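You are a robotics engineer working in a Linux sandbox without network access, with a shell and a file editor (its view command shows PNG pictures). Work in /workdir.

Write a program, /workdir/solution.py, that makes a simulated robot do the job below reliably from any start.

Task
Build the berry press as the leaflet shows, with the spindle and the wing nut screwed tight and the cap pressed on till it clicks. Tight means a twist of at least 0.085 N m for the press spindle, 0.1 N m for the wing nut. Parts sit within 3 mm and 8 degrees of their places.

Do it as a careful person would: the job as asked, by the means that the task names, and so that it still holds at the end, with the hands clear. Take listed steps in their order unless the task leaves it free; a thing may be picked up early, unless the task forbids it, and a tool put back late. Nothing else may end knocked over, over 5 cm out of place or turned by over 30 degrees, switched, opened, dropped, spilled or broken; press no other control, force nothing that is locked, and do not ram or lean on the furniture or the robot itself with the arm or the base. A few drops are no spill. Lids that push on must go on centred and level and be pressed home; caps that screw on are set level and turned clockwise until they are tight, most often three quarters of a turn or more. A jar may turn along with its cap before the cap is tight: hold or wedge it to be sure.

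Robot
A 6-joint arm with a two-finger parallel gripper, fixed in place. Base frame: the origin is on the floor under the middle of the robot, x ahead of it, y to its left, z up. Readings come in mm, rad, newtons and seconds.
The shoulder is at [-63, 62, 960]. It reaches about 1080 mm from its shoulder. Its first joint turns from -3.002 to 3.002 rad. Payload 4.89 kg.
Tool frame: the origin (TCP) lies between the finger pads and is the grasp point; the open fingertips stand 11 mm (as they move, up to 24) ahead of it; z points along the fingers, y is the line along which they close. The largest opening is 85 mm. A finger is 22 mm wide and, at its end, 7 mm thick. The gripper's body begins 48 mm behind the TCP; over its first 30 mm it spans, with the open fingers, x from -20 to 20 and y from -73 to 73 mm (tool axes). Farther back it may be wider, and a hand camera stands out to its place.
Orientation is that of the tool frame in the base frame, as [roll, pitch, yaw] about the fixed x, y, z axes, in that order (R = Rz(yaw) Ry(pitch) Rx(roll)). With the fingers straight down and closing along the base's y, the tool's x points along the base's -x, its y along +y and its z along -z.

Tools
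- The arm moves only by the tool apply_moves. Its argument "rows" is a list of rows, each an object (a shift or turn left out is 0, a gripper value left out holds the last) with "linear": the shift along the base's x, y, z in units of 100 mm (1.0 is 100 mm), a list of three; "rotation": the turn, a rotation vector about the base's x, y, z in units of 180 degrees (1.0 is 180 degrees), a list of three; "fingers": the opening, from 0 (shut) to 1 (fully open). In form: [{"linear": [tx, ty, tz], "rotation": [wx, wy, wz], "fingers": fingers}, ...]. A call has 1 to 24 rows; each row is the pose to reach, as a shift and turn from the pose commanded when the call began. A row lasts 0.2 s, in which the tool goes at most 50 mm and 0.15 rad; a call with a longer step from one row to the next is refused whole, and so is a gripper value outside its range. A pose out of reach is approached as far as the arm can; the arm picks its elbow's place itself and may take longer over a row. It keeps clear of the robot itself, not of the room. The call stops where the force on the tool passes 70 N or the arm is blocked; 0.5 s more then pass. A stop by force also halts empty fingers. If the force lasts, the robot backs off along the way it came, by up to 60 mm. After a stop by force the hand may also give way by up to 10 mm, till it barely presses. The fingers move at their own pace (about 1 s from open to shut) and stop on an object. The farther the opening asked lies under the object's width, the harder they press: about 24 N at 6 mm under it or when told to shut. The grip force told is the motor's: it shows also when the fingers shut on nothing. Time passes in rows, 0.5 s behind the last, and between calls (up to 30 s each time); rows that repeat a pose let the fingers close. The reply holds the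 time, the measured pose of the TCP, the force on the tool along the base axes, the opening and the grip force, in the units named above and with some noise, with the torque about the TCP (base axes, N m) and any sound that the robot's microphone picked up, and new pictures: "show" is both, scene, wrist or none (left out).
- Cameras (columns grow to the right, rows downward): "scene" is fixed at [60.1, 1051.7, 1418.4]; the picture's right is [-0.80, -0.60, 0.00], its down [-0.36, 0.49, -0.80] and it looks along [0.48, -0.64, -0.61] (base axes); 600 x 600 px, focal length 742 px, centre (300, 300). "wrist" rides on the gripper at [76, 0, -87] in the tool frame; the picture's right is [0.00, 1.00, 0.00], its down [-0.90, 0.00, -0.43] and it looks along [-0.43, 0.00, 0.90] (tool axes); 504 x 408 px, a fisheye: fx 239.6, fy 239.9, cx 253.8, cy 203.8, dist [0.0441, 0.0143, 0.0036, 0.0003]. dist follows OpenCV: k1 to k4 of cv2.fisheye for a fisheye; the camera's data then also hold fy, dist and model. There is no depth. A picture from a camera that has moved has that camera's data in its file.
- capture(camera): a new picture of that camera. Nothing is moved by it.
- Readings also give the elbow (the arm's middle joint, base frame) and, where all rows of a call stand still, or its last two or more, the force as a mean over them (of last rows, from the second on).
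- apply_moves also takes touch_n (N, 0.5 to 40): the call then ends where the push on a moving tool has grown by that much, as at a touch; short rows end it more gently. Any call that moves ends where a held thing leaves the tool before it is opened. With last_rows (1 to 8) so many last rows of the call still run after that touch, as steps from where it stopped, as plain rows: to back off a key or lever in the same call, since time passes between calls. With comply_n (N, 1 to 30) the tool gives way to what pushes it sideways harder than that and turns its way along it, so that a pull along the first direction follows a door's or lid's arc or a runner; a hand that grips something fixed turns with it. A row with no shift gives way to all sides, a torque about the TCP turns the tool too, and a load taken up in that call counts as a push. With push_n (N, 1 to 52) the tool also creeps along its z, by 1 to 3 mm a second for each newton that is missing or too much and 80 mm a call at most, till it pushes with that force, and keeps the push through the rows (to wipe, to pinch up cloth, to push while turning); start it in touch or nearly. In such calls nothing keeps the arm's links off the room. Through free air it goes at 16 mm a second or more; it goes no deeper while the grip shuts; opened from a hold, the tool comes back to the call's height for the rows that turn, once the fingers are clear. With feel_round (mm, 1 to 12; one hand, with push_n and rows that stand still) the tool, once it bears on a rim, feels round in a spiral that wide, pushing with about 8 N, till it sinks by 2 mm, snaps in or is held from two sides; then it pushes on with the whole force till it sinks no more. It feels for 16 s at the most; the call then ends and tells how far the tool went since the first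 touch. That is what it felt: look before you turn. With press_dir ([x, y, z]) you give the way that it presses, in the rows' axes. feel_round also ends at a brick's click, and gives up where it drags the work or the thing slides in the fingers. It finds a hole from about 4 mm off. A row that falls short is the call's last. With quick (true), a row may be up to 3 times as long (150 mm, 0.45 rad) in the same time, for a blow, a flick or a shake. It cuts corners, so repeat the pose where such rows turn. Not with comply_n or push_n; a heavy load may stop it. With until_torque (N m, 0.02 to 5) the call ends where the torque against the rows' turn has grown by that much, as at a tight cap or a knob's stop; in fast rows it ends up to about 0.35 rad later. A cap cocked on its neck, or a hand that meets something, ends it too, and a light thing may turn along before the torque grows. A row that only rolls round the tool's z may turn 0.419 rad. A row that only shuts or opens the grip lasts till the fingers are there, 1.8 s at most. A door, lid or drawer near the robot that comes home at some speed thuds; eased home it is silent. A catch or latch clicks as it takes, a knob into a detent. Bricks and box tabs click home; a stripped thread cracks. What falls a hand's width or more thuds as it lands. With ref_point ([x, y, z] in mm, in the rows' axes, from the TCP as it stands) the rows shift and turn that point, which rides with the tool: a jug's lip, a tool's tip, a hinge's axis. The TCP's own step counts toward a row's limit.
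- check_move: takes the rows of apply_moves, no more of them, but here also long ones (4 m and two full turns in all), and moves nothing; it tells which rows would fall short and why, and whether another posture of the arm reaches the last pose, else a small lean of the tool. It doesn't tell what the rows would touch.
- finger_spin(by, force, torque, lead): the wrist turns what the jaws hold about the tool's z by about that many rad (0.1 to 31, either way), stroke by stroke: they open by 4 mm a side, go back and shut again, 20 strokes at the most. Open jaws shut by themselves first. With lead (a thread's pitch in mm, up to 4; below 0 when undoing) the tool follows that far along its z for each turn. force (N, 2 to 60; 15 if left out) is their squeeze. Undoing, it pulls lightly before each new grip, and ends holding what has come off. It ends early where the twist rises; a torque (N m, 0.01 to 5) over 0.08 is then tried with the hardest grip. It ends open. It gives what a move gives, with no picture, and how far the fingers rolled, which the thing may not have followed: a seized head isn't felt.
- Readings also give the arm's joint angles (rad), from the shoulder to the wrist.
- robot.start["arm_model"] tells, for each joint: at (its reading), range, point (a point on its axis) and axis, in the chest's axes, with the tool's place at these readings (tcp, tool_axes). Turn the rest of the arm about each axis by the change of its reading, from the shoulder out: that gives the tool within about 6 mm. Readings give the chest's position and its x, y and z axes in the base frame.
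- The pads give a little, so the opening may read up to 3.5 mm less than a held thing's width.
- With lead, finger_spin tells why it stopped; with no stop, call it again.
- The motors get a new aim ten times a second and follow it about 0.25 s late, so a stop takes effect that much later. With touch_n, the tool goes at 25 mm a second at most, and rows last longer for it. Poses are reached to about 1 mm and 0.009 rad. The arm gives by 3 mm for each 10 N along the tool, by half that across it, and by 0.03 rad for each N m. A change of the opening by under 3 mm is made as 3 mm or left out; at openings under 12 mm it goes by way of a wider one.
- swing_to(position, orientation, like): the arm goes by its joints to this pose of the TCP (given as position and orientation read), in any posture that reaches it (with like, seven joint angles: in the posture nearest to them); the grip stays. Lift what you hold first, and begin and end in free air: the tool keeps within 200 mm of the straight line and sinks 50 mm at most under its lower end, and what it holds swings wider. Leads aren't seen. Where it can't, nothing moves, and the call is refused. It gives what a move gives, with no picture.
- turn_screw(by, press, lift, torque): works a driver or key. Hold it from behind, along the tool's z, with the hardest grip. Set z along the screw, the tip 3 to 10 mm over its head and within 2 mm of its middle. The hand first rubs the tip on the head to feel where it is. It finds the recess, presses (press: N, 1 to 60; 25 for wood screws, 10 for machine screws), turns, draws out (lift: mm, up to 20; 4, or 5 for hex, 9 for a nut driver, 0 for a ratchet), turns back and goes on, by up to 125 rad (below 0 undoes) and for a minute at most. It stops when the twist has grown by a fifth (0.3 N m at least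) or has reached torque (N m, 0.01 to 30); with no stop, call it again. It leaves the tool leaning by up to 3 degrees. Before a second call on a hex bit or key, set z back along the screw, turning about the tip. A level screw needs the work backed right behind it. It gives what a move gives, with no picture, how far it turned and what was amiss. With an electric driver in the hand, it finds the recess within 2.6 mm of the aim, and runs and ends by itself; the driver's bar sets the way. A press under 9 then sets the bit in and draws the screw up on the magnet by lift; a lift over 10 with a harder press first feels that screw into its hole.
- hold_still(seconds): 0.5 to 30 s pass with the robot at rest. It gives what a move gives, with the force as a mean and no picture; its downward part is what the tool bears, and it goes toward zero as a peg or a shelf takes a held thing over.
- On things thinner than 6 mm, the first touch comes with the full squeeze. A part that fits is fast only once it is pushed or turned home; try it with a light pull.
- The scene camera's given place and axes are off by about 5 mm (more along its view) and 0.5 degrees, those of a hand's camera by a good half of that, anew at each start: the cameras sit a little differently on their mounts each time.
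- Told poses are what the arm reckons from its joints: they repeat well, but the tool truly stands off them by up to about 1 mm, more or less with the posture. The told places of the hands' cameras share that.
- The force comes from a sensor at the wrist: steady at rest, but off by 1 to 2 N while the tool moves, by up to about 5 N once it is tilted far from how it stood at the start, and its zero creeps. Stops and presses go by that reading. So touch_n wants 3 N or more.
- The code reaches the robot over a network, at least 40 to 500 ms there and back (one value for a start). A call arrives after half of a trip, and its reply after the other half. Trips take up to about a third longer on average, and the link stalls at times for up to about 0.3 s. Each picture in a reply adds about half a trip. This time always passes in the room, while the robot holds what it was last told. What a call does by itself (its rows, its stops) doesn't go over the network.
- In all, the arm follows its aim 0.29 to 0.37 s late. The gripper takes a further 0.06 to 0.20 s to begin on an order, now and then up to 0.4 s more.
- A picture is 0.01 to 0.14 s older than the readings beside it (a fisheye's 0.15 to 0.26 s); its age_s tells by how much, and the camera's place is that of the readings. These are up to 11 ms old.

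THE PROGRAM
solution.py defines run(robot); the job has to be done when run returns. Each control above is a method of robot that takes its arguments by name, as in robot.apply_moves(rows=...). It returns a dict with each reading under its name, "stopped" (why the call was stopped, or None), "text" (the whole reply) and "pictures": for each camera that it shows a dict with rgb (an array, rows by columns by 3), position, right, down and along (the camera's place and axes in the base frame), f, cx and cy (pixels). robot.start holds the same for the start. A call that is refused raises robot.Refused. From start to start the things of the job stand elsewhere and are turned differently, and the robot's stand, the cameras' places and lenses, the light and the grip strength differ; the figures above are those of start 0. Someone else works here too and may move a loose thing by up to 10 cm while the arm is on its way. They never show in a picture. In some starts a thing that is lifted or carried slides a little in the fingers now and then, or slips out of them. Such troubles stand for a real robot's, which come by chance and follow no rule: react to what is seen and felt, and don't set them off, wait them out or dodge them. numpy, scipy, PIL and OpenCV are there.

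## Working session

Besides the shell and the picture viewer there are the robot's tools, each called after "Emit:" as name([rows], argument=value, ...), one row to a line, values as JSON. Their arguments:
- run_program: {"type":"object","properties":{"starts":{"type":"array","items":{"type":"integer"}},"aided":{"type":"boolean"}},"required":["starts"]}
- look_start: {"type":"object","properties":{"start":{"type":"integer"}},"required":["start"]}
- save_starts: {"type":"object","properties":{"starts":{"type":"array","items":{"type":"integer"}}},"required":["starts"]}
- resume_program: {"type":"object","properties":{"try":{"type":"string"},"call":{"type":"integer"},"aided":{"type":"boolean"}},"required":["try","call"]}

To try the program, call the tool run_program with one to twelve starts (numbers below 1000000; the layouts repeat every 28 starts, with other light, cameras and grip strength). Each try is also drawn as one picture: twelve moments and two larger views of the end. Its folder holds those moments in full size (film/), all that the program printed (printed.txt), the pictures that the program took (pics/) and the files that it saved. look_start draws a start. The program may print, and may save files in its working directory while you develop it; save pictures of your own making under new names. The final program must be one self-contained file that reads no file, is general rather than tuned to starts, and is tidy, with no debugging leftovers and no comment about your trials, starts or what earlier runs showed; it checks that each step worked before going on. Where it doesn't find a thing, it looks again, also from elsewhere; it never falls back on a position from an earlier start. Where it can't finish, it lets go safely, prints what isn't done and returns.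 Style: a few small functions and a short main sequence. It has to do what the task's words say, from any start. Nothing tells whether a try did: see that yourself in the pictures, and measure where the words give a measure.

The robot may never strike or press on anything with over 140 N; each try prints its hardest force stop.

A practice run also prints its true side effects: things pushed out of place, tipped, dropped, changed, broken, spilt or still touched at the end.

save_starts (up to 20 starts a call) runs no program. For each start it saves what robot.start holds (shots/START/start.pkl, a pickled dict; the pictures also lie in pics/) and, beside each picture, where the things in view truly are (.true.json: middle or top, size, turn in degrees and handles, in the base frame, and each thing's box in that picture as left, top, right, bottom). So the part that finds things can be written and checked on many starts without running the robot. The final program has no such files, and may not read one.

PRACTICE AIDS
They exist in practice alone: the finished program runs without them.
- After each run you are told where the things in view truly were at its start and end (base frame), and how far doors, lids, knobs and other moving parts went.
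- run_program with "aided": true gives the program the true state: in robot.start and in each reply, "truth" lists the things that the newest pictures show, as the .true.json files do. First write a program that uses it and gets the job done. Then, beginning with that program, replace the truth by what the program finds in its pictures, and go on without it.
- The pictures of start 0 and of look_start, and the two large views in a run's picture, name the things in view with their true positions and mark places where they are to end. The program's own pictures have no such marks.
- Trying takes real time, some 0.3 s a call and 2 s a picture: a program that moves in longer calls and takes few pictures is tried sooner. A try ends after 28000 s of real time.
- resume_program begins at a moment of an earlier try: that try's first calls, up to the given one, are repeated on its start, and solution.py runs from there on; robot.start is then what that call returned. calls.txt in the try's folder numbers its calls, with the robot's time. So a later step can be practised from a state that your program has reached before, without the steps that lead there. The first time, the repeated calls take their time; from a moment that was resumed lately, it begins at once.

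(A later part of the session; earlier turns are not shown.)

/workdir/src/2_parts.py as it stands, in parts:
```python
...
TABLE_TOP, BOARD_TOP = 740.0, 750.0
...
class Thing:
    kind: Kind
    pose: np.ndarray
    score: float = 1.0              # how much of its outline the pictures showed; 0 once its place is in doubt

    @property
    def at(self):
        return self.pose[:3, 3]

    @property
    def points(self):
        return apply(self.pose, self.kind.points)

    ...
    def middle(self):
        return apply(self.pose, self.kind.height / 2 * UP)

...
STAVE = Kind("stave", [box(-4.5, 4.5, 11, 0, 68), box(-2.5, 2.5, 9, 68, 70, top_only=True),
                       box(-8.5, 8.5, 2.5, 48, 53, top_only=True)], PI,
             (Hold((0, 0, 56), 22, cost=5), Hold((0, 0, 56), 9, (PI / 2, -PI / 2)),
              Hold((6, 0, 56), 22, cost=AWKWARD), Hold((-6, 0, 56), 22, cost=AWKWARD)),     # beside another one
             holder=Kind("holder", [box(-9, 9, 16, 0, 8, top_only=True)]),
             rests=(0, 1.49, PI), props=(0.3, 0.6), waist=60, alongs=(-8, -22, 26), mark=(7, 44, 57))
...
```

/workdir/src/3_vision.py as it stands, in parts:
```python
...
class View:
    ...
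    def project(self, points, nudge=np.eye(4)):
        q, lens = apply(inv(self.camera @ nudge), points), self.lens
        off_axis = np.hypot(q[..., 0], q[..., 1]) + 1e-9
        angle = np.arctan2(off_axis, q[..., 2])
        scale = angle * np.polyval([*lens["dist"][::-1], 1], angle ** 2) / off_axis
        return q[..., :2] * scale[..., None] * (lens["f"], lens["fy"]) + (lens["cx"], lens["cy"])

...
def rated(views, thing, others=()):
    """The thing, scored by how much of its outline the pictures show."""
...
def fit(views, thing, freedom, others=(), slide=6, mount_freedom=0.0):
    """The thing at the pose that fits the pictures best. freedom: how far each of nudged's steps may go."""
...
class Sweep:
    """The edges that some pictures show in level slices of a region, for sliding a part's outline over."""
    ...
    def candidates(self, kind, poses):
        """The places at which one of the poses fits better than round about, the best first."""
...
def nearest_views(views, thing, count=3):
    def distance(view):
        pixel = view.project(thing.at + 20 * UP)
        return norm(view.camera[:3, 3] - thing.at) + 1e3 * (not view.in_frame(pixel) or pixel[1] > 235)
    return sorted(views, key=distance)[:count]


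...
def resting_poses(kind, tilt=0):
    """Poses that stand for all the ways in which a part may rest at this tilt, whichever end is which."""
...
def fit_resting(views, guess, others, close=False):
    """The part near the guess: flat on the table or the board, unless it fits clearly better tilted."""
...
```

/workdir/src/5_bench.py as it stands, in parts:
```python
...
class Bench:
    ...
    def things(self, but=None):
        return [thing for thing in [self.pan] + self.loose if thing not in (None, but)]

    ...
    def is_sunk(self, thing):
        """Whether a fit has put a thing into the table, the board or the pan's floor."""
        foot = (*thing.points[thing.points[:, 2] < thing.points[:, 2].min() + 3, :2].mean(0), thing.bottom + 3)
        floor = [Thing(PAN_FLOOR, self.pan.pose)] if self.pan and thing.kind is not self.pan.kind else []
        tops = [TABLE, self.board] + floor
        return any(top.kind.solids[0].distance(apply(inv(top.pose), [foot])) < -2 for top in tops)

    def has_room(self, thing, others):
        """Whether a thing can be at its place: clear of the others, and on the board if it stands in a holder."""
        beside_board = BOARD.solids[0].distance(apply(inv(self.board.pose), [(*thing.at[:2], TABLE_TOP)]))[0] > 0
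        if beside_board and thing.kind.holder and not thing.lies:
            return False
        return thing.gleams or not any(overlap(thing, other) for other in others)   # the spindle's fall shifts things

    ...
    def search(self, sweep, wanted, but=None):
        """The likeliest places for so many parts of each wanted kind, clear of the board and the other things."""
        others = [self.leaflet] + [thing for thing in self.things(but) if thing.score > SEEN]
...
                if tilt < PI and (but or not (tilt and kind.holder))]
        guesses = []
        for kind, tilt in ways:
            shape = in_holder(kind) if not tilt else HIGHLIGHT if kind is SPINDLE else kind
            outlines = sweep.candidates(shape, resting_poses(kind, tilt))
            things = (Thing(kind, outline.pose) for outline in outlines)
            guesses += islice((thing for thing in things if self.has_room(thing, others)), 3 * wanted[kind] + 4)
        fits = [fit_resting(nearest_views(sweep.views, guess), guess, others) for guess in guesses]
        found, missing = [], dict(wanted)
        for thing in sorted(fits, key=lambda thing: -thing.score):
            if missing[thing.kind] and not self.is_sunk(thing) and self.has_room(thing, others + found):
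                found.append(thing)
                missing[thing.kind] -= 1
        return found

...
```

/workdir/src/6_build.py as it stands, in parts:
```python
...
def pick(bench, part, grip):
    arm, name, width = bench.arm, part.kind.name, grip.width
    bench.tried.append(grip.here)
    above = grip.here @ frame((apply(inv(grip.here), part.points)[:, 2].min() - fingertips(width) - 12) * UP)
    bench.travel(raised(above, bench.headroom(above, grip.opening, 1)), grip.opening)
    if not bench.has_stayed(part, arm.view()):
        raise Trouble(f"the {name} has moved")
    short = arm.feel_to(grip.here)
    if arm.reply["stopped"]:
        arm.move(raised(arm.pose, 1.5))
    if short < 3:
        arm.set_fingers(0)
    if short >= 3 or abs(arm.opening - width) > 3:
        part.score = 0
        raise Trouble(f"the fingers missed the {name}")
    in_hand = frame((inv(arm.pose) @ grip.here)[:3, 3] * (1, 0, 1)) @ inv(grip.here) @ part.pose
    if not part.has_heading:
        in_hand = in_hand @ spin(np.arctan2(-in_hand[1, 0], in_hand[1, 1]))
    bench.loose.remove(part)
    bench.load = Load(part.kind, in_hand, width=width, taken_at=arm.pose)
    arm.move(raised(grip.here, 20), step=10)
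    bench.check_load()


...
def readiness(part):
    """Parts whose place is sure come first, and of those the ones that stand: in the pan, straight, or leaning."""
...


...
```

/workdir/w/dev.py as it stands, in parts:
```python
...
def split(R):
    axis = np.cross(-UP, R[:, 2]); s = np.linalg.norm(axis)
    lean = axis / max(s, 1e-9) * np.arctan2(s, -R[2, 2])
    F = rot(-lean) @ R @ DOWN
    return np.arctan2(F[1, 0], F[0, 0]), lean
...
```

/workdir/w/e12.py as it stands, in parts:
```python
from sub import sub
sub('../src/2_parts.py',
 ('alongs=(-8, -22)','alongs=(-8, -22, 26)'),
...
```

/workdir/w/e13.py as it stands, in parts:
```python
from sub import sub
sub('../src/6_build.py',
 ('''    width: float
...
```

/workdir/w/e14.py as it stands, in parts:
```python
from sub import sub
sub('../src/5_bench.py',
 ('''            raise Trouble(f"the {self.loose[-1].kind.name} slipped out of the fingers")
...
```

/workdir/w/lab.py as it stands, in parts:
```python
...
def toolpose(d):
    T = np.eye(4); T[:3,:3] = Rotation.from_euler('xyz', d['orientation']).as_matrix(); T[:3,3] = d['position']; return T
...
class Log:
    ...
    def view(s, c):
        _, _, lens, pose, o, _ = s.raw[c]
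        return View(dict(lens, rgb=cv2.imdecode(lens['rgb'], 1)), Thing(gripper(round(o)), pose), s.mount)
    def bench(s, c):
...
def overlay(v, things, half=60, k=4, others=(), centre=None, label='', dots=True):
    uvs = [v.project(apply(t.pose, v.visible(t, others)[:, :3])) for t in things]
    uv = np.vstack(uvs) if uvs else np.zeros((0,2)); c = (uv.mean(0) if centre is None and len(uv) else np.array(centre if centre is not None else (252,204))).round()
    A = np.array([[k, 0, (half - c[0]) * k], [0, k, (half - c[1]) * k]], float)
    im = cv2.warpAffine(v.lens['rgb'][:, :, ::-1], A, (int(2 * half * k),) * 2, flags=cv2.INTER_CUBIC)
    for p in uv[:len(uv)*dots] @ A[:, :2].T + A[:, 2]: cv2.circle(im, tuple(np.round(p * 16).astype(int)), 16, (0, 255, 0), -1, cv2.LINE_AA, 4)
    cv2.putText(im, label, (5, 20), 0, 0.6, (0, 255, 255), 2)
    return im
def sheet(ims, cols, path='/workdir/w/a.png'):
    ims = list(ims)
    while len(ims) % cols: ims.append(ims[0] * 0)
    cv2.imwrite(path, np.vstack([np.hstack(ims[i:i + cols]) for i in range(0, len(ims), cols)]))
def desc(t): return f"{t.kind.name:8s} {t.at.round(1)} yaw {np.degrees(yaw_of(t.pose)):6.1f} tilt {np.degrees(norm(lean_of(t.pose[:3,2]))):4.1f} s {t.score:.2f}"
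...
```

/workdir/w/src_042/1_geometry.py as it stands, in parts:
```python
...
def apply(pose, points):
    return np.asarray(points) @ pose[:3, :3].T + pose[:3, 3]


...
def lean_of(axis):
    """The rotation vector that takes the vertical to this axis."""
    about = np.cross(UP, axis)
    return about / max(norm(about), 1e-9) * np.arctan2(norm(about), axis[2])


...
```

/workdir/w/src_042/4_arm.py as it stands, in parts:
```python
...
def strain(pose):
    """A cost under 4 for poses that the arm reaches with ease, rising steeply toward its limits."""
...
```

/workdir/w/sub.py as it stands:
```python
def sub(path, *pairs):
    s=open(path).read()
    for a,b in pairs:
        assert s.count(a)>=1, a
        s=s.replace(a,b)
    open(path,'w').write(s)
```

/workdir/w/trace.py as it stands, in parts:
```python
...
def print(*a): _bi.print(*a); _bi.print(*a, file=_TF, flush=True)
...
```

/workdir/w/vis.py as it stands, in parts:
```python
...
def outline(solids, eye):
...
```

```bash
cd /workdir && echo == 180; grep -E "FAULT|Trying|measure|grip|feel" runs/043_start180/trace.txt | cut -c1-165 | sed -n 1,48p; echo == 170;  grep -E "FAULT|Trying|measure True|grip|feel" runs/043_start170/trace.txt | cut -c1-165 | tail -56
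```

```text
== 180
[ 106.1 c38] measure True stave [535.5 799.6 749.8] yaw 90.2 tilt 0.0 s 0.39 d[ 0.2 -0.8 -0. ] r[0.  0.  0.1] [0.35, 0.36]
[ 106.1 c38]   grip w 9  yaw 0 lean 23 gap 10.0 | yaw 0 lean 23 gap 10.0 | cost 24 1 0
[ 114.5 c41]   feel -0.4  [0.1 0. ] F [-0.6, -1.5, 2.1] o 22.8
[ 117.8 c43] FAULT drop False stave at [543. 762. 860.] pan [615. 469. 750.]
Trying again: the stave slipped out of the fingers.
[ 134.7 c51] measure False stave [475.5 799.6 749.9] yaw 89.8 tilt 0.0 s 0.35 d[-0.1 -0.4 -0.1] r[0.  0.  0.6] [0.13, 0.38]
[ 170.8 c63] measure True stave [534.3 799.8 749.8] yaw 89.5 tilt 0.0 s 0.37 d[-0.6  0.2 -0.1] r[0.  0.  0.3] [0.34, 0.37]
[ 170.8 c63]   grip w 22  yaw 90 lean 23 gap 10.0 | yaw 90 lean 23 gap 10.0 | cost 29 1 0
[ 178.5 c66]   feel 0.3  [-0.1 -0. ] F [1.9, 0.1, 0.0] o 35.7
[ 194.8 c73]   feel 17.1 touch [0.2 0.6] F [1.2, 0.0, 0.2] o 22.1
[ 198.7 c75]   feel 16.6 touch [0.  0.2] F [1.1, 0.2, -0.8] o 22.1
[ 201.7 c76]    call apply_moves {'push_n': 10, 'press_dir': [0, 0, -1], 'feel_round': 4} stopped: stopped in row 8: it sank and bears again, or is held from two sid
[ 218.8 c86] measure True stave [535.3 754.7 749.8] yaw 89.9 tilt 0.0 s 0.35 d[-0.5 -0.   0.1] r[0.  0.  0.5] [0.23, 0.4]
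[ 218.8 c86]   grip w 22  yaw 90 lean 11 gap 0.4 | yaw -18 lean 11 gap 10.0 | cost 212 1 230
[ 218.8 c86]   grip w 22  yaw 90 lean 9 gap 1.0 | yaw 89 lean 9 gap 10.0 | cost 209 1 41
[ 228.5 c89]   feel -0.0  [-0.4 -0.4] F [0.7, 0.0, 0.3] o 36.4
Trying again: the arm stopped on its way (None).
Trying again: the arm stopped on its way (None).
[ 249.4 c97]   feel 0.0  [-0.2  0.2] F [0.5, 0.3, 0.1] o 22.1
[ 260.9 c103] measure True pan [615.4 469.5 749.4] yaw -89.8 tilt 0.0 s 0.53 d[-0.1 -0.1 -0.3] r[0.  0.  0.1] [0.55, 0.51]
[ 268.7 c107] measure True stave [535.2 754.5 749.8] yaw 89.4 tilt 0.0 s 0.33 d[-0.1 -0.5  3. ] r[-0.1 -0.2 -0.8] [0.26, 0.4]
[ 268.7 c107]   grip w 22  yaw 89 lean 0 gap 2.3 | yaw -18 lean 0 gap 10.0 | cost 200 5 30
[ 268.7 c107]   grip w 22  yaw -91 lean 9 gap 0.6 | yaw -91 lean 9 gap 10.0 | cost 209 2 146
[ 282.6 c111]   feel -0.0  [0.2 0.2] F [0.6, -0.1, 0.3] o 36.0
Trying again: the arm stopped on its way (None).
Trying again: the arm stopped on its way (None).
[ 303.5 c119]   feel 0.4  [-0.5  0.1] F [0.4, 0.1, 0.0] o 22.1
[ 317.4 c126] measure True pan [615.4 469.7 749.2] yaw -89.8 tilt 0.0 s 0.54 d[-0.2  0.  -0.1] r[ 0.  0. -0.] [0.55, 0.53]
[ 325.1 c130] measure True stave [535.9 755.1 749.8] yaw 88.4 tilt 0.0 s 0.39 d[ 0.6 -1.2  2.6] r[-0.2 -0.1 -1.1] [0.23, 0.43]
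[ 325.1 c130]   grip w 22  yaw 88 lean 11 gap 0.3 | yaw -18 lean 11 gap 10.0 | cost 212 1 312
[ 325.1 c130]   grip w 22  yaw 88 lean 9 gap 0.8 | yaw 89 lean 9 gap 10.0 | cost 209 1 48
[ 334.7 c133]   feel -0.2  [ 0.1 -0.5] F [0.5, 0.5, 0.2] o 36.4
[ 343.6 c137]   feel 49.5 touch [-0.   0.4] F [0.9, 0.2, 1.9] o 22.1
[ 347.5 c139]   feel 49.5 touch [0.1 0.1] F [0.9, 0.5, 1.6] o 22.1
[ 365.1 c140]    call apply_moves {'push_n': 10, 'press_dir': [0, 0, -1], 'feel_round': 4} stopped: None heard: None [475.6, 803.4, 877.0] F [-0.5, 0.1, 8.1] T [-0.0
[ 366.5 c141]   feel 49.2 touch [0.1 0.4] F [1.0, 0.7, 0.8] o 22.1
[ 370.5 c143]   feel 49.2 touch [0.1 0.3] F [0.9, 0.6, 1.2] o 22.1
[ 388.1 c144]    call apply_moves {'push_n': 10, 'press_dir': [0, 0, -1], 'feel_round': 6} stopped: None heard: None [477.4, 808.3, 877.2] F [-2.1, 0.3, 9.1] T [-0.0
Trying again: the stave did not go in.
[ 396.6 c147]   feel 0.3  [0.3 0.2] F [0.7, 0.2, -0.4] o 22.1
[ 407.9 c153] measure True pan [615.5 469.6 749.3] yaw -89.8 tilt 0.0 s 0.52 d[0.1 0.1 0. ] r[ 0.  0. -0.] [0.52, 0.52]
[ 415.7 c157] measure True stave [535.2 755.  749.8] yaw 91.3 tilt 0.0 s 0.34 d[-0.1  0.5  2.7] r[-0.4 -0.2  2.6] [0.21, 0.35]
[ 415.7 c157]   grip w 22  yaw 91 lean 11 gap 1.2 | yaw -18 lean 11 gap 10.0 | cost 212 1 39
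[ 415.7 c157]   grip w 22  yaw -89 lean 9 gap 1.7 | yaw -91 lean 9 gap 10.0 | cost 209 2 35
[ 429.4 c161]   feel -0.4  [-0.4 -0.4] F [0.8, 0.2, 0.4] o 36.0
Trying again: the arm stopped on its way (None).
Trying again: the arm stopped on its way (None).
[ 450.4 c169]   feel 0.1  [-0.2  0.4] F [0.7, 0.1, -0.4] o 22.1
== 170
[1333.7 c493] measure True stave [447.9 600.7 757.5] yaw 27.1 tilt 92.7 s 0.50 d[ 1.4  1.4 67.9] r[179.    7.5   2.9] [0.56, 0.42]
[1333.7 c493]   grip w 22  yaw 31 lean 40 gap 0.9 | yaw -92 lean 47 gap 8.2 | cost 2 0 42
[1343.7 c496]   feel 0.0  [-0.1 -0. ] F [0.9, -0.8, -0.8] o 35.6
[1358.4 c501]   feel 9.8 touch [-0.3  0.4] F [-0.5, -0.3, -2.0] o 22.0
[1376.7 c509] measure True stave [476.8 714.5 749.9] yaw 88.6 tilt 0.0 s 0.30 d[-1.4  0.1  0.9] r[ 0.4  0.6 -3.5] [0.3, 0.35]
[1376.7 c509]   grip w 9  yaw 179 lean 0 gap 10.0 | yaw 102 lean 0 gap 5.9 | cost 0 2 0
[1388.1 c512]   feel -0.2  [0.1 0.3] F [0.1, -0.2, 0.0] o 22.8
[1404.9 c518]   feel 17.3 touch [ 0.1 -0.2] F [0.2, -0.3, 0.2] o 8.8
[1426.8 c529] measure True hoop [636.2 667.7 749.8] yaw 88.4 tilt 0.0 s 0.53 d[ 0.1 -0.  -0. ] r[0.  0.  0.3] [0.53, 0.53]
[1465.8 c541] measure True stave [561.9 787.6 761.1] yaw 165.9 tilt 90.2 s 0.46 d[-0.4 -1.   0.4] r[-0.7  0.4  0.5] [0.44, 0.47]
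[1465.8 c541]   grip w 9  yaw 77 lean 40 gap 4.1 | yaw -0 lean 50 gap 10.0 | cost 21 76752 32
[1465.8 c541]   grip w 9  yaw -103 lean 34 gap 1.5 | yaw 0 lean 34 gap 1.8 | cost 62 350 65
[1481.4 c545]   feel -0.1  [-0.5  0.1] F [0.2, -0.6, -1.8] o 23.6
Trying again: the fingers missed the stave.
[1498.1 c553] measure True hoop [636.1 667.5 749.9] yaw 88.1 tilt 0.0 s 0.53 d[-0.1  0.1  0. ] r[ 0.   0.  -0.2] [0.53, 0.53]
[1538.4 c565] measure True stave [562.  788.  760.8] yaw 166.0 tilt 90.3 s 0.45 d[0.3 0.4 0.4] r[-0.3  0.2  1.1] [0.44, 0.44]
[1538.4 c565]   grip w 9  yaw 77 lean 40 gap 3.7 | yaw -0 lean 50 gap 10.0 | cost 21 77065 34
[1538.4 c565]   grip w 9  yaw -103 lean 34 gap 1.2 | yaw 0 lean 34 gap 1.8 | cost 62 363 66
[1554.0 c569]   feel 0.1  [0.1 0.1] F [0.1, -0.3, -1.9] o 23.2
Trying again: the fingers missed the stave.
[1570.6 c577] measure True hoop [636.2 667.6 750. ] yaw 88.0 tilt 0.0 s 0.55 d[ 0.1 -0.1  0.1] r[ 0.   0.  -0.2] [0.56, 0.54]
[1609.1 c589] measure True stave [561.9 788.  761. ] yaw 165.4 tilt 90.5 s 0.46 d[ 0.3 -0.1  0.5] r[-0.3  0.   1.6] [0.45, 0.46]
[1609.1 c589]   grip w 9  yaw 76 lean 40 gap 3.7 | yaw -0 lean 50 gap 10.0 | cost 21 77665 31
[1609.1 c589]   grip w 9  yaw -104 lean 34 gap 1.2 | yaw 0 lean 34 gap 1.8 | cost 62 423 64
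[1624.4 c593]   feel 0.2  [-0.3  0.5] F [0.0, -0.4, -1.8] o 23.6
Trying again: the fingers missed the stave.
[1640.9 c601] measure True hoop [636.3 667.7 750. ] yaw 88.2 tilt 0.0 s 0.54 d[ 0.1 -0.  -0.1] r[0.  0.  0.2] [0.54, 0.54]
[1677.5 c613] measure True stave [561.8 787.3 760.9] yaw 165.8 tilt 89.8 s 0.46 d[ 0.4  1.2 -0.8] r[-0.8  0.3  1.9] [0.45, 0.45]
[1677.5 c613]   grip w 9  yaw 76 lean 40 gap 4.4 | yaw -0 lean 50 gap 10.0 | cost 21 77330 27
[1677.5 c613]   grip w 9  yaw -104 lean 34 gap 1.7 | yaw -0 lean 34 gap 1.8 | cost 62 422 58
[1693.1 c617]   feel -0.3  [ 0.6 -0.5] F [0.2, -0.8, -1.7] o 22.8
Trying again: the fingers missed the stave.
[1709.8 c625] measure True hoop [636.1 667.6 749.9] yaw 88.2 tilt 0.0 s 0.53 d[-0.2  0.1 -0. ] r[ 0.  0. -0.] [0.53, 0.52]
[1747.3 c637] measure True stave [562.  787.7 760.8] yaw 164.1 tilt 89.8 s 0.43 d[0.3 0.3 0. ] r[-0.9  0.2  1.2] [0.41, 0.42]
[1747.3 c637]   grip w 9  yaw 75 lean 40 gap 4.2 | yaw -0 lean 50 gap 10.0 | cost 21 78296 23
[1747.3 c637]   grip w 9  yaw -105 lean 34 gap 1.6 | yaw 0 lean 34 gap 1.8 | cost 62 499 53
[1762.6 c641]   feel -0.3  [-0.3 -0.6] F [0.2, 0.3, -1.4] o 22.8
Trying again: the fingers missed the stave.
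[1779.5 c649] measure True hoop [636.2 667.8 749.9] yaw 88.2 tilt 0.0 s 0.53 d[ 0.2 -0.1  0. ] r[0. 0. 0.] [0.54, 0.52]
[1817.9 c661] measure True stave [561.6 787.3 760.8] yaw 163.4 tilt 90.0 s 0.43 d[ 0.6  0.8 -0.4] r[-0.3  0.   0.9] [0.44, 0.39]
[1817.9 c661]   grip w 9  yaw 74 lean 40 gap 4.1 | yaw -0 lean 50 gap 10.0 | cost 21 78399 22
[1817.9 c661]   grip w 9  yaw -106 lean 34 gap 1.6 | yaw 0 lean 34 gap 1.8 | cost 62 542 52
[1833.4 c665]   feel 0.5  [ 0.1 -0.3] F [0.6, -0.2, -2.0] o 22.8
Trying again: the fingers missed the stave.
[1849.9 c673] measure True hoop [636.2 667.8 750. ] yaw 88.1 tilt 0.0 s 0.53 d[ 0. -0.  0.] r[ 0.   0.  -0.1] [0.55, 0.5]
[1885.9 c685] measure True stave [561.5 787.4 761.7] yaw 162.8 tilt 90.6 s 0.44 d[ 1.3  3.3 -1. ] r[ 0.3 -0.   0.6] [0.45, 0.39]
[1885.9 c685]   grip w 9  yaw 74 lean 40 gap 4.3 | yaw -0 lean 50 gap 10.0 | cost 21 78679 20
[1885.9 c685]   grip w 9  yaw -106 lean 34 gap 1.8 | yaw 0 lean 34 gap 1.8 | cost 62 569 50
[1901.4 c689]   feel 0.1  [-0.4 -0.6] F [0.8, -0.5, -1.6] o 22.8
Trying again: the fingers missed the stave.
[1918.3 c697] measure True hoop [636.1 667.9 749.9] yaw 88.2 tilt 0.0 s 0.54 d[ 0.1  0.1 -0. ] r[0.  0.  0.1] [0.54, 0.53]
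[1951.8 c709] measure True stave [561.7 787.8 760.6] yaw 162.5 tilt 89.8 s 0.42 d[ 0.4  1.  -0.1] r[-0.3 -0.   0.7] [0.42, 0.39]
[1951.8 c709]   grip w 9  yaw 73 lean 40 gap 4.0 | yaw -0 lean 50 gap 10.0 | cost 21 79308 21
[1951.8 c709]   grip w 9  yaw -107 lean 34 gap 1.4 | yaw 0 lean 34 gap 1.8 | cost 62 611 51
[1967.0 c713]   feel 0.7  [ 0.3 -0.2] F [0.2, -0.6, -1.3] o 23.6
Trying again: the fingers missed the stave.
```

```bash
cd /workdir/w && cat > t114.py <<'E'
from lab import *
ims=[]
for run,ids,P in (('043_start177',(126,128,130,132),(432,938,755)),('043_start187',(346,348,350,352),(453,943,755))):
    L=Log(run); P=np.array(P,float); b=L.bench(ids[-1]); views=[L.view(i) for i in ids]
    b.holders=[Thing(STAVE.holder,p) for n,p in L.raw[L.ids[18]][5]['loose'] if n=='stave']
    for i,v in zip(ids,views):
        p=v.project(P); ims.append(overlay(v,[],half=60,k=3.2,centre=p,label=f'{i} {p.round()}'))
    mid=np.array([422,830.]) if '177' in run else np.array([455,855.])
    sw=Sweep(views,mid-150,mid+150)
    cs=list(islice(sw.candidates(STAVE,resting_poses(STAVE,1.49)),40))
    for k,g in enumerate(cs):
        if norm(g.middle[:2]-P[:2])<45:
            f=fit_resting(nearest_views(views,g),Thing(STAVE,g.pose),[])
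            print(run,k,desc(g),g.middle.round(),'->',desc(f),f.middle.round(),b.has_room(g,[b.leaflet]+b.things()),b.is_sunk(f))
    print('top',[round(float(g.score),2) for g in cs[:14]], b.board.at)
sheet(ims,4)
L=Log('043_start170'); print([(c,L.calls[c][4]['opening']) for c in (545,546,547,569,570,571)])
L=Log('043_start180')
for c in range(89,98):
    if c in L.calls: y=L.calls[c][4]; T=toolpose(y); print(c,y['position'],round(strain(T)),np.degrees(norm(lean_of(-T[:3,2]))).round(),y['stopped'],[l for l in y['text'].split('\n') if 'short' in l or 'reach' in l])
E
python3 t114.py
```

```text
043_start177 26 stave    [432.  908.  754.6] yaw   90.0 tilt 85.4 s 0.30 [432. 943. 757.] -> stave    [433.2 896.6 760. ] yaw   90.3 tilt 97.2 s 0.30 [433. 931. 756.] True False
043_start177 27 stave    [432.  892.  754.6] yaw   90.0 tilt 85.4 s 0.30 [432. 927. 757.] -> stave    [433.2 896.6 760. ] yaw   90.0 tilt 97.3 s 0.30 [433. 931. 756.] True False
043_start177 28 stave    [416. 898. 761.] yaw  180.0 tilt 85.4 s 0.30 [416. 933. 764.] -> stave    [416.3 888.1 766.9] yaw  160.1 tilt 95.5 s 0.17 [416. 923. 764.] True False
043_start177 31 stave    [418. 910. 761.] yaw  180.0 tilt 85.4 s 0.29 [418. 945. 764.] -> stave    [415.8 901.5 758.6] yaw  174.0 tilt 107.3 s 0.14 [417. 935. 748.] True True
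top [0.58, 0.48, 0.44, 0.43, 0.42, 0.42, 0.4, 0.4, 0.39, 0.39, 0.39, 0.39, 0.38, 0.37] [475.83 568.27 740.  ]
043_start187 23 stave    [437. 887. 761.] yaw  180.0 tilt 85.4 s 0.31 [437. 922. 764.] -> stave    [443.4 963.  759.3] yaw  121.2 tilt 99.2 s 0.20 [454. 930. 754.] True True
043_start187 24 stave    [459.  897.  754.6] yaw   97.5 tilt 85.4 s 0.30 [454. 932. 757.] -> stave    [461.3 895.9 754.6] yaw  101.3 tilt 85.4 s 0.20 [454. 930. 757.] True False
043_start187 26 stave    [441. 903. 761.] yaw -172.5 tilt 85.4 s 0.28 [436. 938. 764.] -> stave    [448.  896.1 738.8] yaw  178.8 tilt 71.4 s 0.20 [443. 929. 750.] True True
top [0.52, 0.52, 0.5, 0.46, 0.44, 0.43, 0.42, 0.41, 0.41, 0.4, 0.4, 0.39, 0.39, 0.38] [508.9  573.05 740.  ]
[(545, 23.6), (546, 16.8), (547, 30.4), (569, 23.2), (570, 16.8), (571, 30.8)]
89 [534.9, 756.7, 830.7] 1 8.0 None []
90 [535.0, 756.7, 830.9] 1 8.0 None []
91 [534.9, 756.7, 850.6] 1 9.0 None []
92 [475.4, 803.2, 880.4] 1 9.0 None []
93 [475.6, 803.1, 880.4] 1 9.0 None []
94 [535.0, 756.0, 861.2] 1 8.0 None []
95 [534.9, 756.1, 921.0] 1 8.0 None []
96 [534.7, 756.7, 870.4] 1 8.0 None []
97 [534.8, 756.9, 827.9] 1 8.0 None []
```

View /workdir/w/a.png

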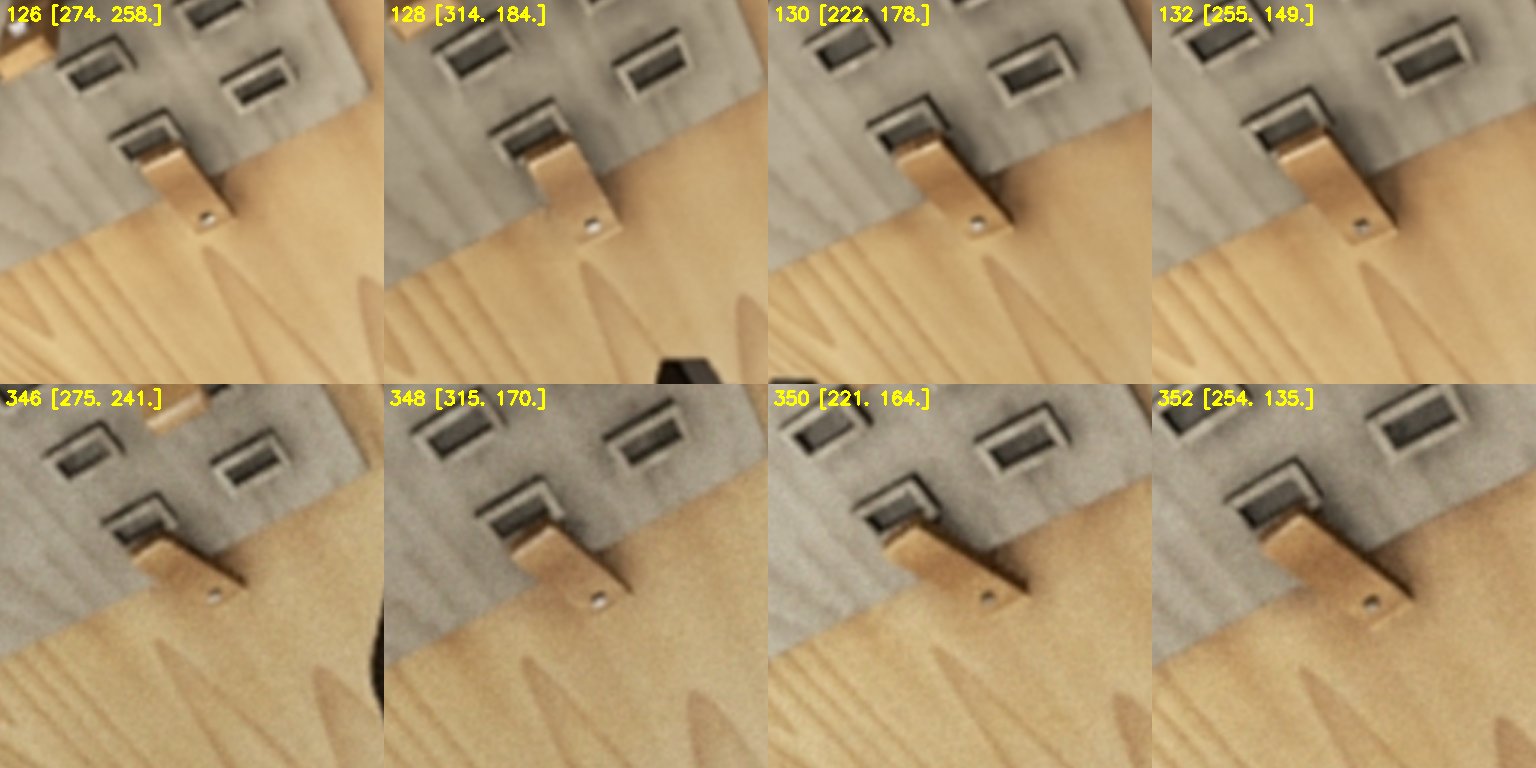

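```bash
cd /workdir/w && cat > t115.py <<'E'
from lab import *
import pickle
from multiprocessing import Pool
def job(d):
    run=d.split('/')[3]; L=Log(run); out=[]
    z=[L.raw[c][3][2,3]>915 and L.raw[c][4]>80 for c in L.ids]; done=[]
    for k in range(19,len(z)-5):
        if not(all(z[k:k+4]) and not z[k-1] and not z[k+4]): continue
        ids=L.ids[k:k+4]; b=L.bench(ids[-1]); views=[L.view(i) for i in ids]
        tr={tuple(np.round(t['centre'])) for i in ids for t in (L.raw[i][5]['truth'] or []) if 'stave' in t['name'] and 700<t['centre'][2]<772}
        mid=np.mean([apply(L.raw[i][3],[35,0,215])[:2] for i in ids],0)+(20,-22)
        tr=[np.array(t) for t in tr if abs(np.array(t[:2])-mid).max()<125 and not any(norm(np.array(t)-q)<5 for q in done)]
        if not tr: continue
        done+=tr; sw=Sweep(views,mid-150,mid+150)
        others=[b.leaflet]+[t for t in b.things() if t.kind is not STAVE or any(norm(t.middle-x['centre'])<8 and x['centre'][2]>775 for i in ids for x in L.raw[i][5]['truth'] or [])]
        cs=list(islice((g for g in sw.candidates(STAVE,resting_poses(STAVE,1.49)) if b.has_room(g,others)),45))
        t0=time.time(); r1=[rated(nearest_views(views,g),g,others).score for g in cs]; t1=time.time()
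        r2=[fit(nearest_views(views,g),g,(5,5,4,12,12,8),others,3).score for g in cs]; t2=time.time()
        for P in tr:
            hit=[i for i,g in enumerate(cs) if norm(g.middle[:2]-P[:2])<16]
            rank=lambda r: min([int((np.array(r)>r[i]).sum()) for i in hit] or [99])
            full=max([fit_resting(nearest_views(views,cs[i]),Thing(STAVE,cs[i].pose),others).score for i in hit[:3]] or [0])
            print(run,ids[0],P,'sweep',min(hit or [99]),'rated',rank(r1),'fit',rank(r2),'full %.2f'%full,'t %.1f %.1f'%(t1-t0,t2-t1),flush=True)
with Pool(2) as p: p.map(job,sorted(sum((glob.glob(f'/workdir/runs/{r}_*/log.pkl') for r in ('039','040','041','043')),[])),1)
E
OMP_NUM_THREADS=1 timeout 560 python3 t115.py
```

```text
039_start171 92 [495. 884. 761.] sweep 0 rated 0 fit 0 full 0.55 t 0.4 3.1
039_start174 105 [441. 806. 765.] sweep 3 rated 5 fit 1 full 0.44 t 0.3 2.6
039_start174 105 [496. 730. 761.] sweep 6 rated 2 fit 2 full 0.37 t 0.3 2.6
039_start171 169 [422. 793. 759.] sweep 0 rated 1 fit 0 full 0.60 t 0.4 2.8
039_start174 517 [624. 619. 761.] sweep 0 rated 0 fit 0 full 0.43 t 0.6 4.1
039_start171 457 [378. 642. 757.] sweep 0 rated 0 fit 0 full 0.59 t 0.4 2.9
039_start171 498 [463. 717. 760.] sweep 11 rated 0 fit 1 full 0.40 t 0.3 2.5
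039_start171 498 [401. 754. 762.] sweep 1 rated 1 fit 0 full 0.44 t 0.3 2.5
039_start177 94 [467. 900. 766.] sweep 1 rated 1 fit 0 full 0.43 t 0.4 3.0
039_start171 604 [435. 689. 760.] sweep 1 rated 0 fit 1 full 0.48 t 0.4 2.9
039_start177 167 [402. 764. 759.] sweep 0 rated 0 fit 1 full 0.42 t 0.4 2.9
039_start177 167 [468. 765. 766.] sweep 2 rated 1 fit 0 full 0.39 t 0.4 2.9
039_start180 140 [618. 645. 757.] sweep 0 rated 0 fit 0 full 0.54 t 0.3 2.4
039_start180 140 [534. 736. 761.] sweep 3 rated 1 fit 2 full 0.49 t 0.3 2.4
039_start183 94 [498. 802. 762.] sweep 0 rated 0 fit 0 full 0.41 t 0.4 3.1
039_start189 147 [499. 744. 766.] sweep 10 rated 0 fit 0 full 0.39 t 0.5 3.3
039_start183 195 [386. 620. 763.] sweep 2 rated 3 fit 0 full 0.42 t 0.4 3.0
039_start183 195 [453. 676. 759.] sweep 0 rated 0 fit 2 full 0.40 t 0.4 3.0
039_start189 247 [446. 622. 757.] sweep 0 rated 3 fit 0 full 0.57 t 0.4 3.1
039_start189 343 [505. 745. 765.] sweep 99 rated 99 fit 99 full 0.00 t 0.3 2.3
039_start189 368 [449. 650. 760.] sweep 0 rated 2 fit 3 full 0.38 t 0.4 3.0
040_start170 223 [597. 661. 757.] sweep 0 rated 0 fit 0 full 0.52 t 0.6 4.1
040_start170 223 [635. 631. 760.] sweep 11 rated 1 fit 2 full 0.32 t 0.6 4.1
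039_start189 456 [511. 746. 764.] sweep 0 rated 0 fit 2 full 0.48 t 0.4 2.8
040_start172 131 [564. 722. 757.] sweep 0 rated 0 fit 0 full 0.40 t 0.5 3.4
040_start174 215 [553. 687. 759.] sweep 2 rated 3 fit 1 full 0.44 t 0.5 3.6
040_start174 215 [577. 632. 757.] sweep 1 rated 0 fit 0 full 0.50 t 0.5 3.6
040_start172 199 [595. 675. 757.] sweep 0 rated 0 fit 0 full 0.59 t 0.5 3.8
040_start180 132 [585. 674. 757.] sweep 0 rated 0 fit 0 full 0.44 t 0.4 3.2
040_start175 229 [425. 666. 762.] sweep 0 rated 0 fit 0 full 0.60 t 0.4 3.2
040_start180 304 [481. 653. 765.] sweep 0 rated 0 fit 0 full 0.53 t 0.3 2.5
040_start183 184 [520. 661. 760.] sweep 2 rated 0 fit 0 full 0.47 t 0.4 3.1
040_start184 207 [551. 578. 757.] sweep 1 rated 1 fit 1 full 0.46 t 0.5 3.5
040_start183 251 [468. 586. 757.] sweep 0 rated 0 fit 0 full 0.55 t 0.6 4.1
040_start184 207 [452. 652. 765.] sweep 0 rated 0 fit 0 full 0.60 t 0.5 3.5
040_start187 162 [435. 813. 769.] sweep 0 rated 0 fit 0 full 0.43 t 0.3 2.6
040_start189 112 [403. 830. 762.] sweep 0 rated 0 fit 0 full 0.47 t 0.4 3.1
040_start187 242 [431. 767. 759.] sweep 0 rated 1 fit 0 full 0.47 t 0.4 2.9
040_start187 242 [434. 832. 759.] sweep 1 rated 3 fit 1 full 0.32 t 0.4 2.9
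041_start173 250 [491. 550. 761.] sweep 0 rated 0 fit 0 full 0.50 t 0.5 3.5
041_start174 151 [504. 825. 759.] sweep 1 rated 0 fit 0 full 0.45 t 0.4 2.8
040_start187 605 [496. 672. 770.] sweep 8 rated 2 fit 3 full 0.41 t 0.5 3.8
040_start187 605 [533. 708. 757.] sweep 0 rated 0 fit 0 full 0.53 t 0.5 3.8
041_start174 313 [481. 633. 761.] sweep 1 rated 0 fit 0 full 0.55 t 0.6 3.8
041_start176 137 [437. 817. 762.] sweep 1 rated 0 fit 0 full 0.48 t 0.4 2.7
041_start178 235 [391. 570. 764.] sweep 2 rated 7 fit 3 full 0.35 t 0.4 2.8
041_start178 235 [437. 594. 759.] sweep 0 rated 0 fit 0 full 0.50 t 0.4 2.8
041_start179 229 [535. 628. 757.] sweep 0 rated 0 fit 0 full 0.58 t 0.6 3.5
041_start179 337 [453. 651. 759.] sweep 0 rated 0 fit 0 full 0.33 t 0.3 2.3
041_start182 229 [361. 673. 761.] sweep 2 rated 1 fit 0 full 0.56 t 0.5 3.0
041_start185 297 [483. 475. 757.] sweep 0 rated 0 fit 0 full 0.40 t 0.3 2.0
041_start191 154 [383. 757. 762.] sweep 0 rated 0 fit 0 full 0.49 t 0.3 2.3
043_start170 135 [500. 834. 762.] sweep 2 rated 0 fit 1 full 0.47 t 0.3 2.1
043_start170 135 [463. 792. 762.] sweep 0 rated 1 fit 0 full 0.57 t 0.3 2.1
043_start170 135 [568. 822. 761.] sweep 24 rated 3 fit 3 full 0.38 t 0.3 2.1
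041_start191 260 [522. 490. 767.] sweep 0 rated 1 fit 0 full 0.50 t 0.4 3.0
043_start171 252 [498. 868. 761.] sweep 0 rated 0 fit 0 full 0.52 t 0.3 2.8
041_start191 260 [480. 522. 761.] sweep 2 rated 2 fit 1 full 0.38 t 0.4 3.0
043_start176 367 [405. 844. 769.] sweep 1 rated 1 fit 0 full 0.34 t 0.2 2.1
043_start174 230 [453. 737. 761.] sweep 2 rated 0 fit 0 full 0.48 t 0.4 2.8
043_start180 247 [438. 755. 764.] sweep 2 rated 1 fit 1 full 0.40 t 0.3 2.4
043_start180 247 [510. 755. 769.] sweep 1 rated 3 fit 0 full 0.45 t 0.3 2.4
043_start177 126 [432. 938. 755.] sweep 25 rated 0 fit 2 full 0.31 t 0.4 2.6
043_start187 208 [354. 789. 754.] sweep 14 rated 0 fit 0 full 0.58 t 0.3 2.5
043_start184 183 [490. 668. 771.] sweep 0 rated 0 fit 0 full 0.45 t 0.4 3.1
043_start187 346 [453. 943. 755.] sweep 23 rated 1 fit 8 full 0.23 t 0.2 2.0
043_start184 306 [516. 772. 761.] sweep 9 rated 0 fit 0 full 0.43 t 0.4 2.3
043_start190 144 [415. 804. 767.] sweep 3 rated 0 fit 0 full 0.45 t 0.4 2.7
043_start203 126 [473. 691. 757.] sweep 0 rated 0 fit 0 full 0.51 t 0.4 2.9
043_start190 289 [288. 716. 764.] sweep 1 rated 0 fit 0 full 0.46 t 0.4 2.5
```

```bash
cd /workdir && cp -r src w/src_043 && cd w && python3 - <<'E'
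from sub import sub
sub('../src/5_bench.py',
("""            things = (Thing(kind, outline.pose) for outline in outlines)
            guesses += islice((thing for thing in things if self.has_room(thing, others)), 3 * wanted[kind] + 4)
""","""            things = (thing for outline in outlines if self.has_room(thing := Thing(kind, outline.pose), others))
            if tilt and kind is STAVE:      # from above, any long edge resembles it
                things = [rated(nearest_views(sweep.views, thing), thing, others) for thing in islice(things, 50)]
                things.sort(key=lambda thing: -thing.score)
            guesses += islice(things, 3 * wanted[kind] + 4)
"""))
sub('../src/2_parts.py',
("""    score: float = 1.0              # how much of its outline the pictures showed; 0 once its place is in doubt
""","""    score: float = 1.0              # how much of its outline the pictures showed; 1 if just let go, 0 if in doubt
"""))
sub('../src/6_build.py',
("""    \"\"\"Parts whose place is sure come first, and of those the ones that stand: in the pan, straight, or leaning.\"\"\"
    return part.score > 0, not part.tilt, part.bottom > BOARD_TOP + 15, not part.is_upset
""","""    \"\"\"A part that was just let go is looked at first. Then come those whose place is sure, and of those
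    the ones that stand: in the pan, straight, or leaning.\"\"\"
    return part.score == 1, part.score > 0, not part.tilt, part.bottom > BOARD_TOP + 15, not part.is_upset
"""),
("""    if short >= 3 or abs(arm.opening - width) > 3:
""","""    if short >= 3 or not -3 < arm.opening - width < (9 if part.lies else 3):    # one that lies may be held by its stud
"""))
E
cd .. && awk 'length>120' src/*.py; sed -n '/^def readiness/,/^def line_up/p' src/6_build.py; sed -n '/    def search/,/    def take_stock/p' src/5_bench.py
```

```text
def readiness(part):
    """A part that was just let go is looked at first. Then come those whose place is sure, and of those
    the ones that stand: in the pan, straight, or leaning."""
    return part.score == 1, part.score > 0, not part.tilt, part.bottom > BOARD_TOP + 15, not part.is_upset


def fetch(bench, kind, seat):
    """Takes a part: of the readiest, the farthest. One that has fallen over or is awkward to take
    is first stood on a better place."""
    for _ in range(12):
        parts = [part for part in bench.loose if part.kind is kind]
        if not parts:
            raise Stuck(f"no {kind.name} was found")
        part = max(parts, key=lambda part: (readiness(part), norm(part.at - SHOULDER)))
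        if in_doubt := part.score == 0:
            bench.locate_neighbours(part)
        bench.locate(part)
        if readiness(part) < max(map(readiness, parts)):
            continue
        if not part.tilt:
            grip = choose_grip(bench, part, grips_for_seats(part, [bench.pan.pose @ seat]))
            if not is_awkward(bench, part, grip):
                return pick(bench, part, grip)
            leans = np.arange(-0.6, 0.7, 0.15)
            grip = choose_grip(bench, part, grips_for_seats(part, bench.standing_places(part), leans))
        else:
            grip = choose_grip(bench, part, grips_for_turning(part, bench.standing_places(part)))
            if in_doubt or is_awkward(bench, part, grip, margin=3, lift=50):
                grip = choose_grip(bench, part, grips_for_laying(bench, part))
        pick(bench, part, grip)
        set_down(bench, grip.there)
    raise Stuck(f"the {kind.name} could not be stood up")


def line_up(bench, seat, period):
    def search(self, sweep, wanted, but=None):
        """The likeliest places for so many parts of each wanted kind, clear of the board and the other things."""
        others = [self.leaflet] + [thing for thing in self.things(but) if thing.score > SEEN]
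        ways = [(kind, tilt) for kind in wanted for tilt in kind.rests + kind.props
                if tilt < PI and (but or not (tilt and kind.holder))]
        guesses = []
        for kind, tilt in ways:
            shape = in_holder(kind) if not tilt else HIGHLIGHT if kind is SPINDLE else kind
            outlines = sweep.candidates(shape, resting_poses(kind, tilt))
            things = (thing for outline in outlines if self.has_room(thing := Thing(kind, outline.pose), others))
            if tilt and kind is STAVE:      # from above, any long edge resembles it
                things = [rated(nearest_views(sweep.views, thing), thing, others) for thing in islice(things, 50)]
                things.sort(key=lambda thing: -thing.score)
            guesses += islice(things, 3 * wanted[kind] + 4)
        fits = [fit_resting(nearest_views(sweep.views, guess), guess, others) for guess in guesses]
        found, missing = [], dict(wanted)
        for thing in sorted(fits, key=lambda thing: -thing.score):
            if missing[thing.kind] and not self.is_sunk(thing) and self.has_room(thing, others + found):
                found.append(thing)
                missing[thing.kind] -= 1
        return found

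    def take_stock(self):
```

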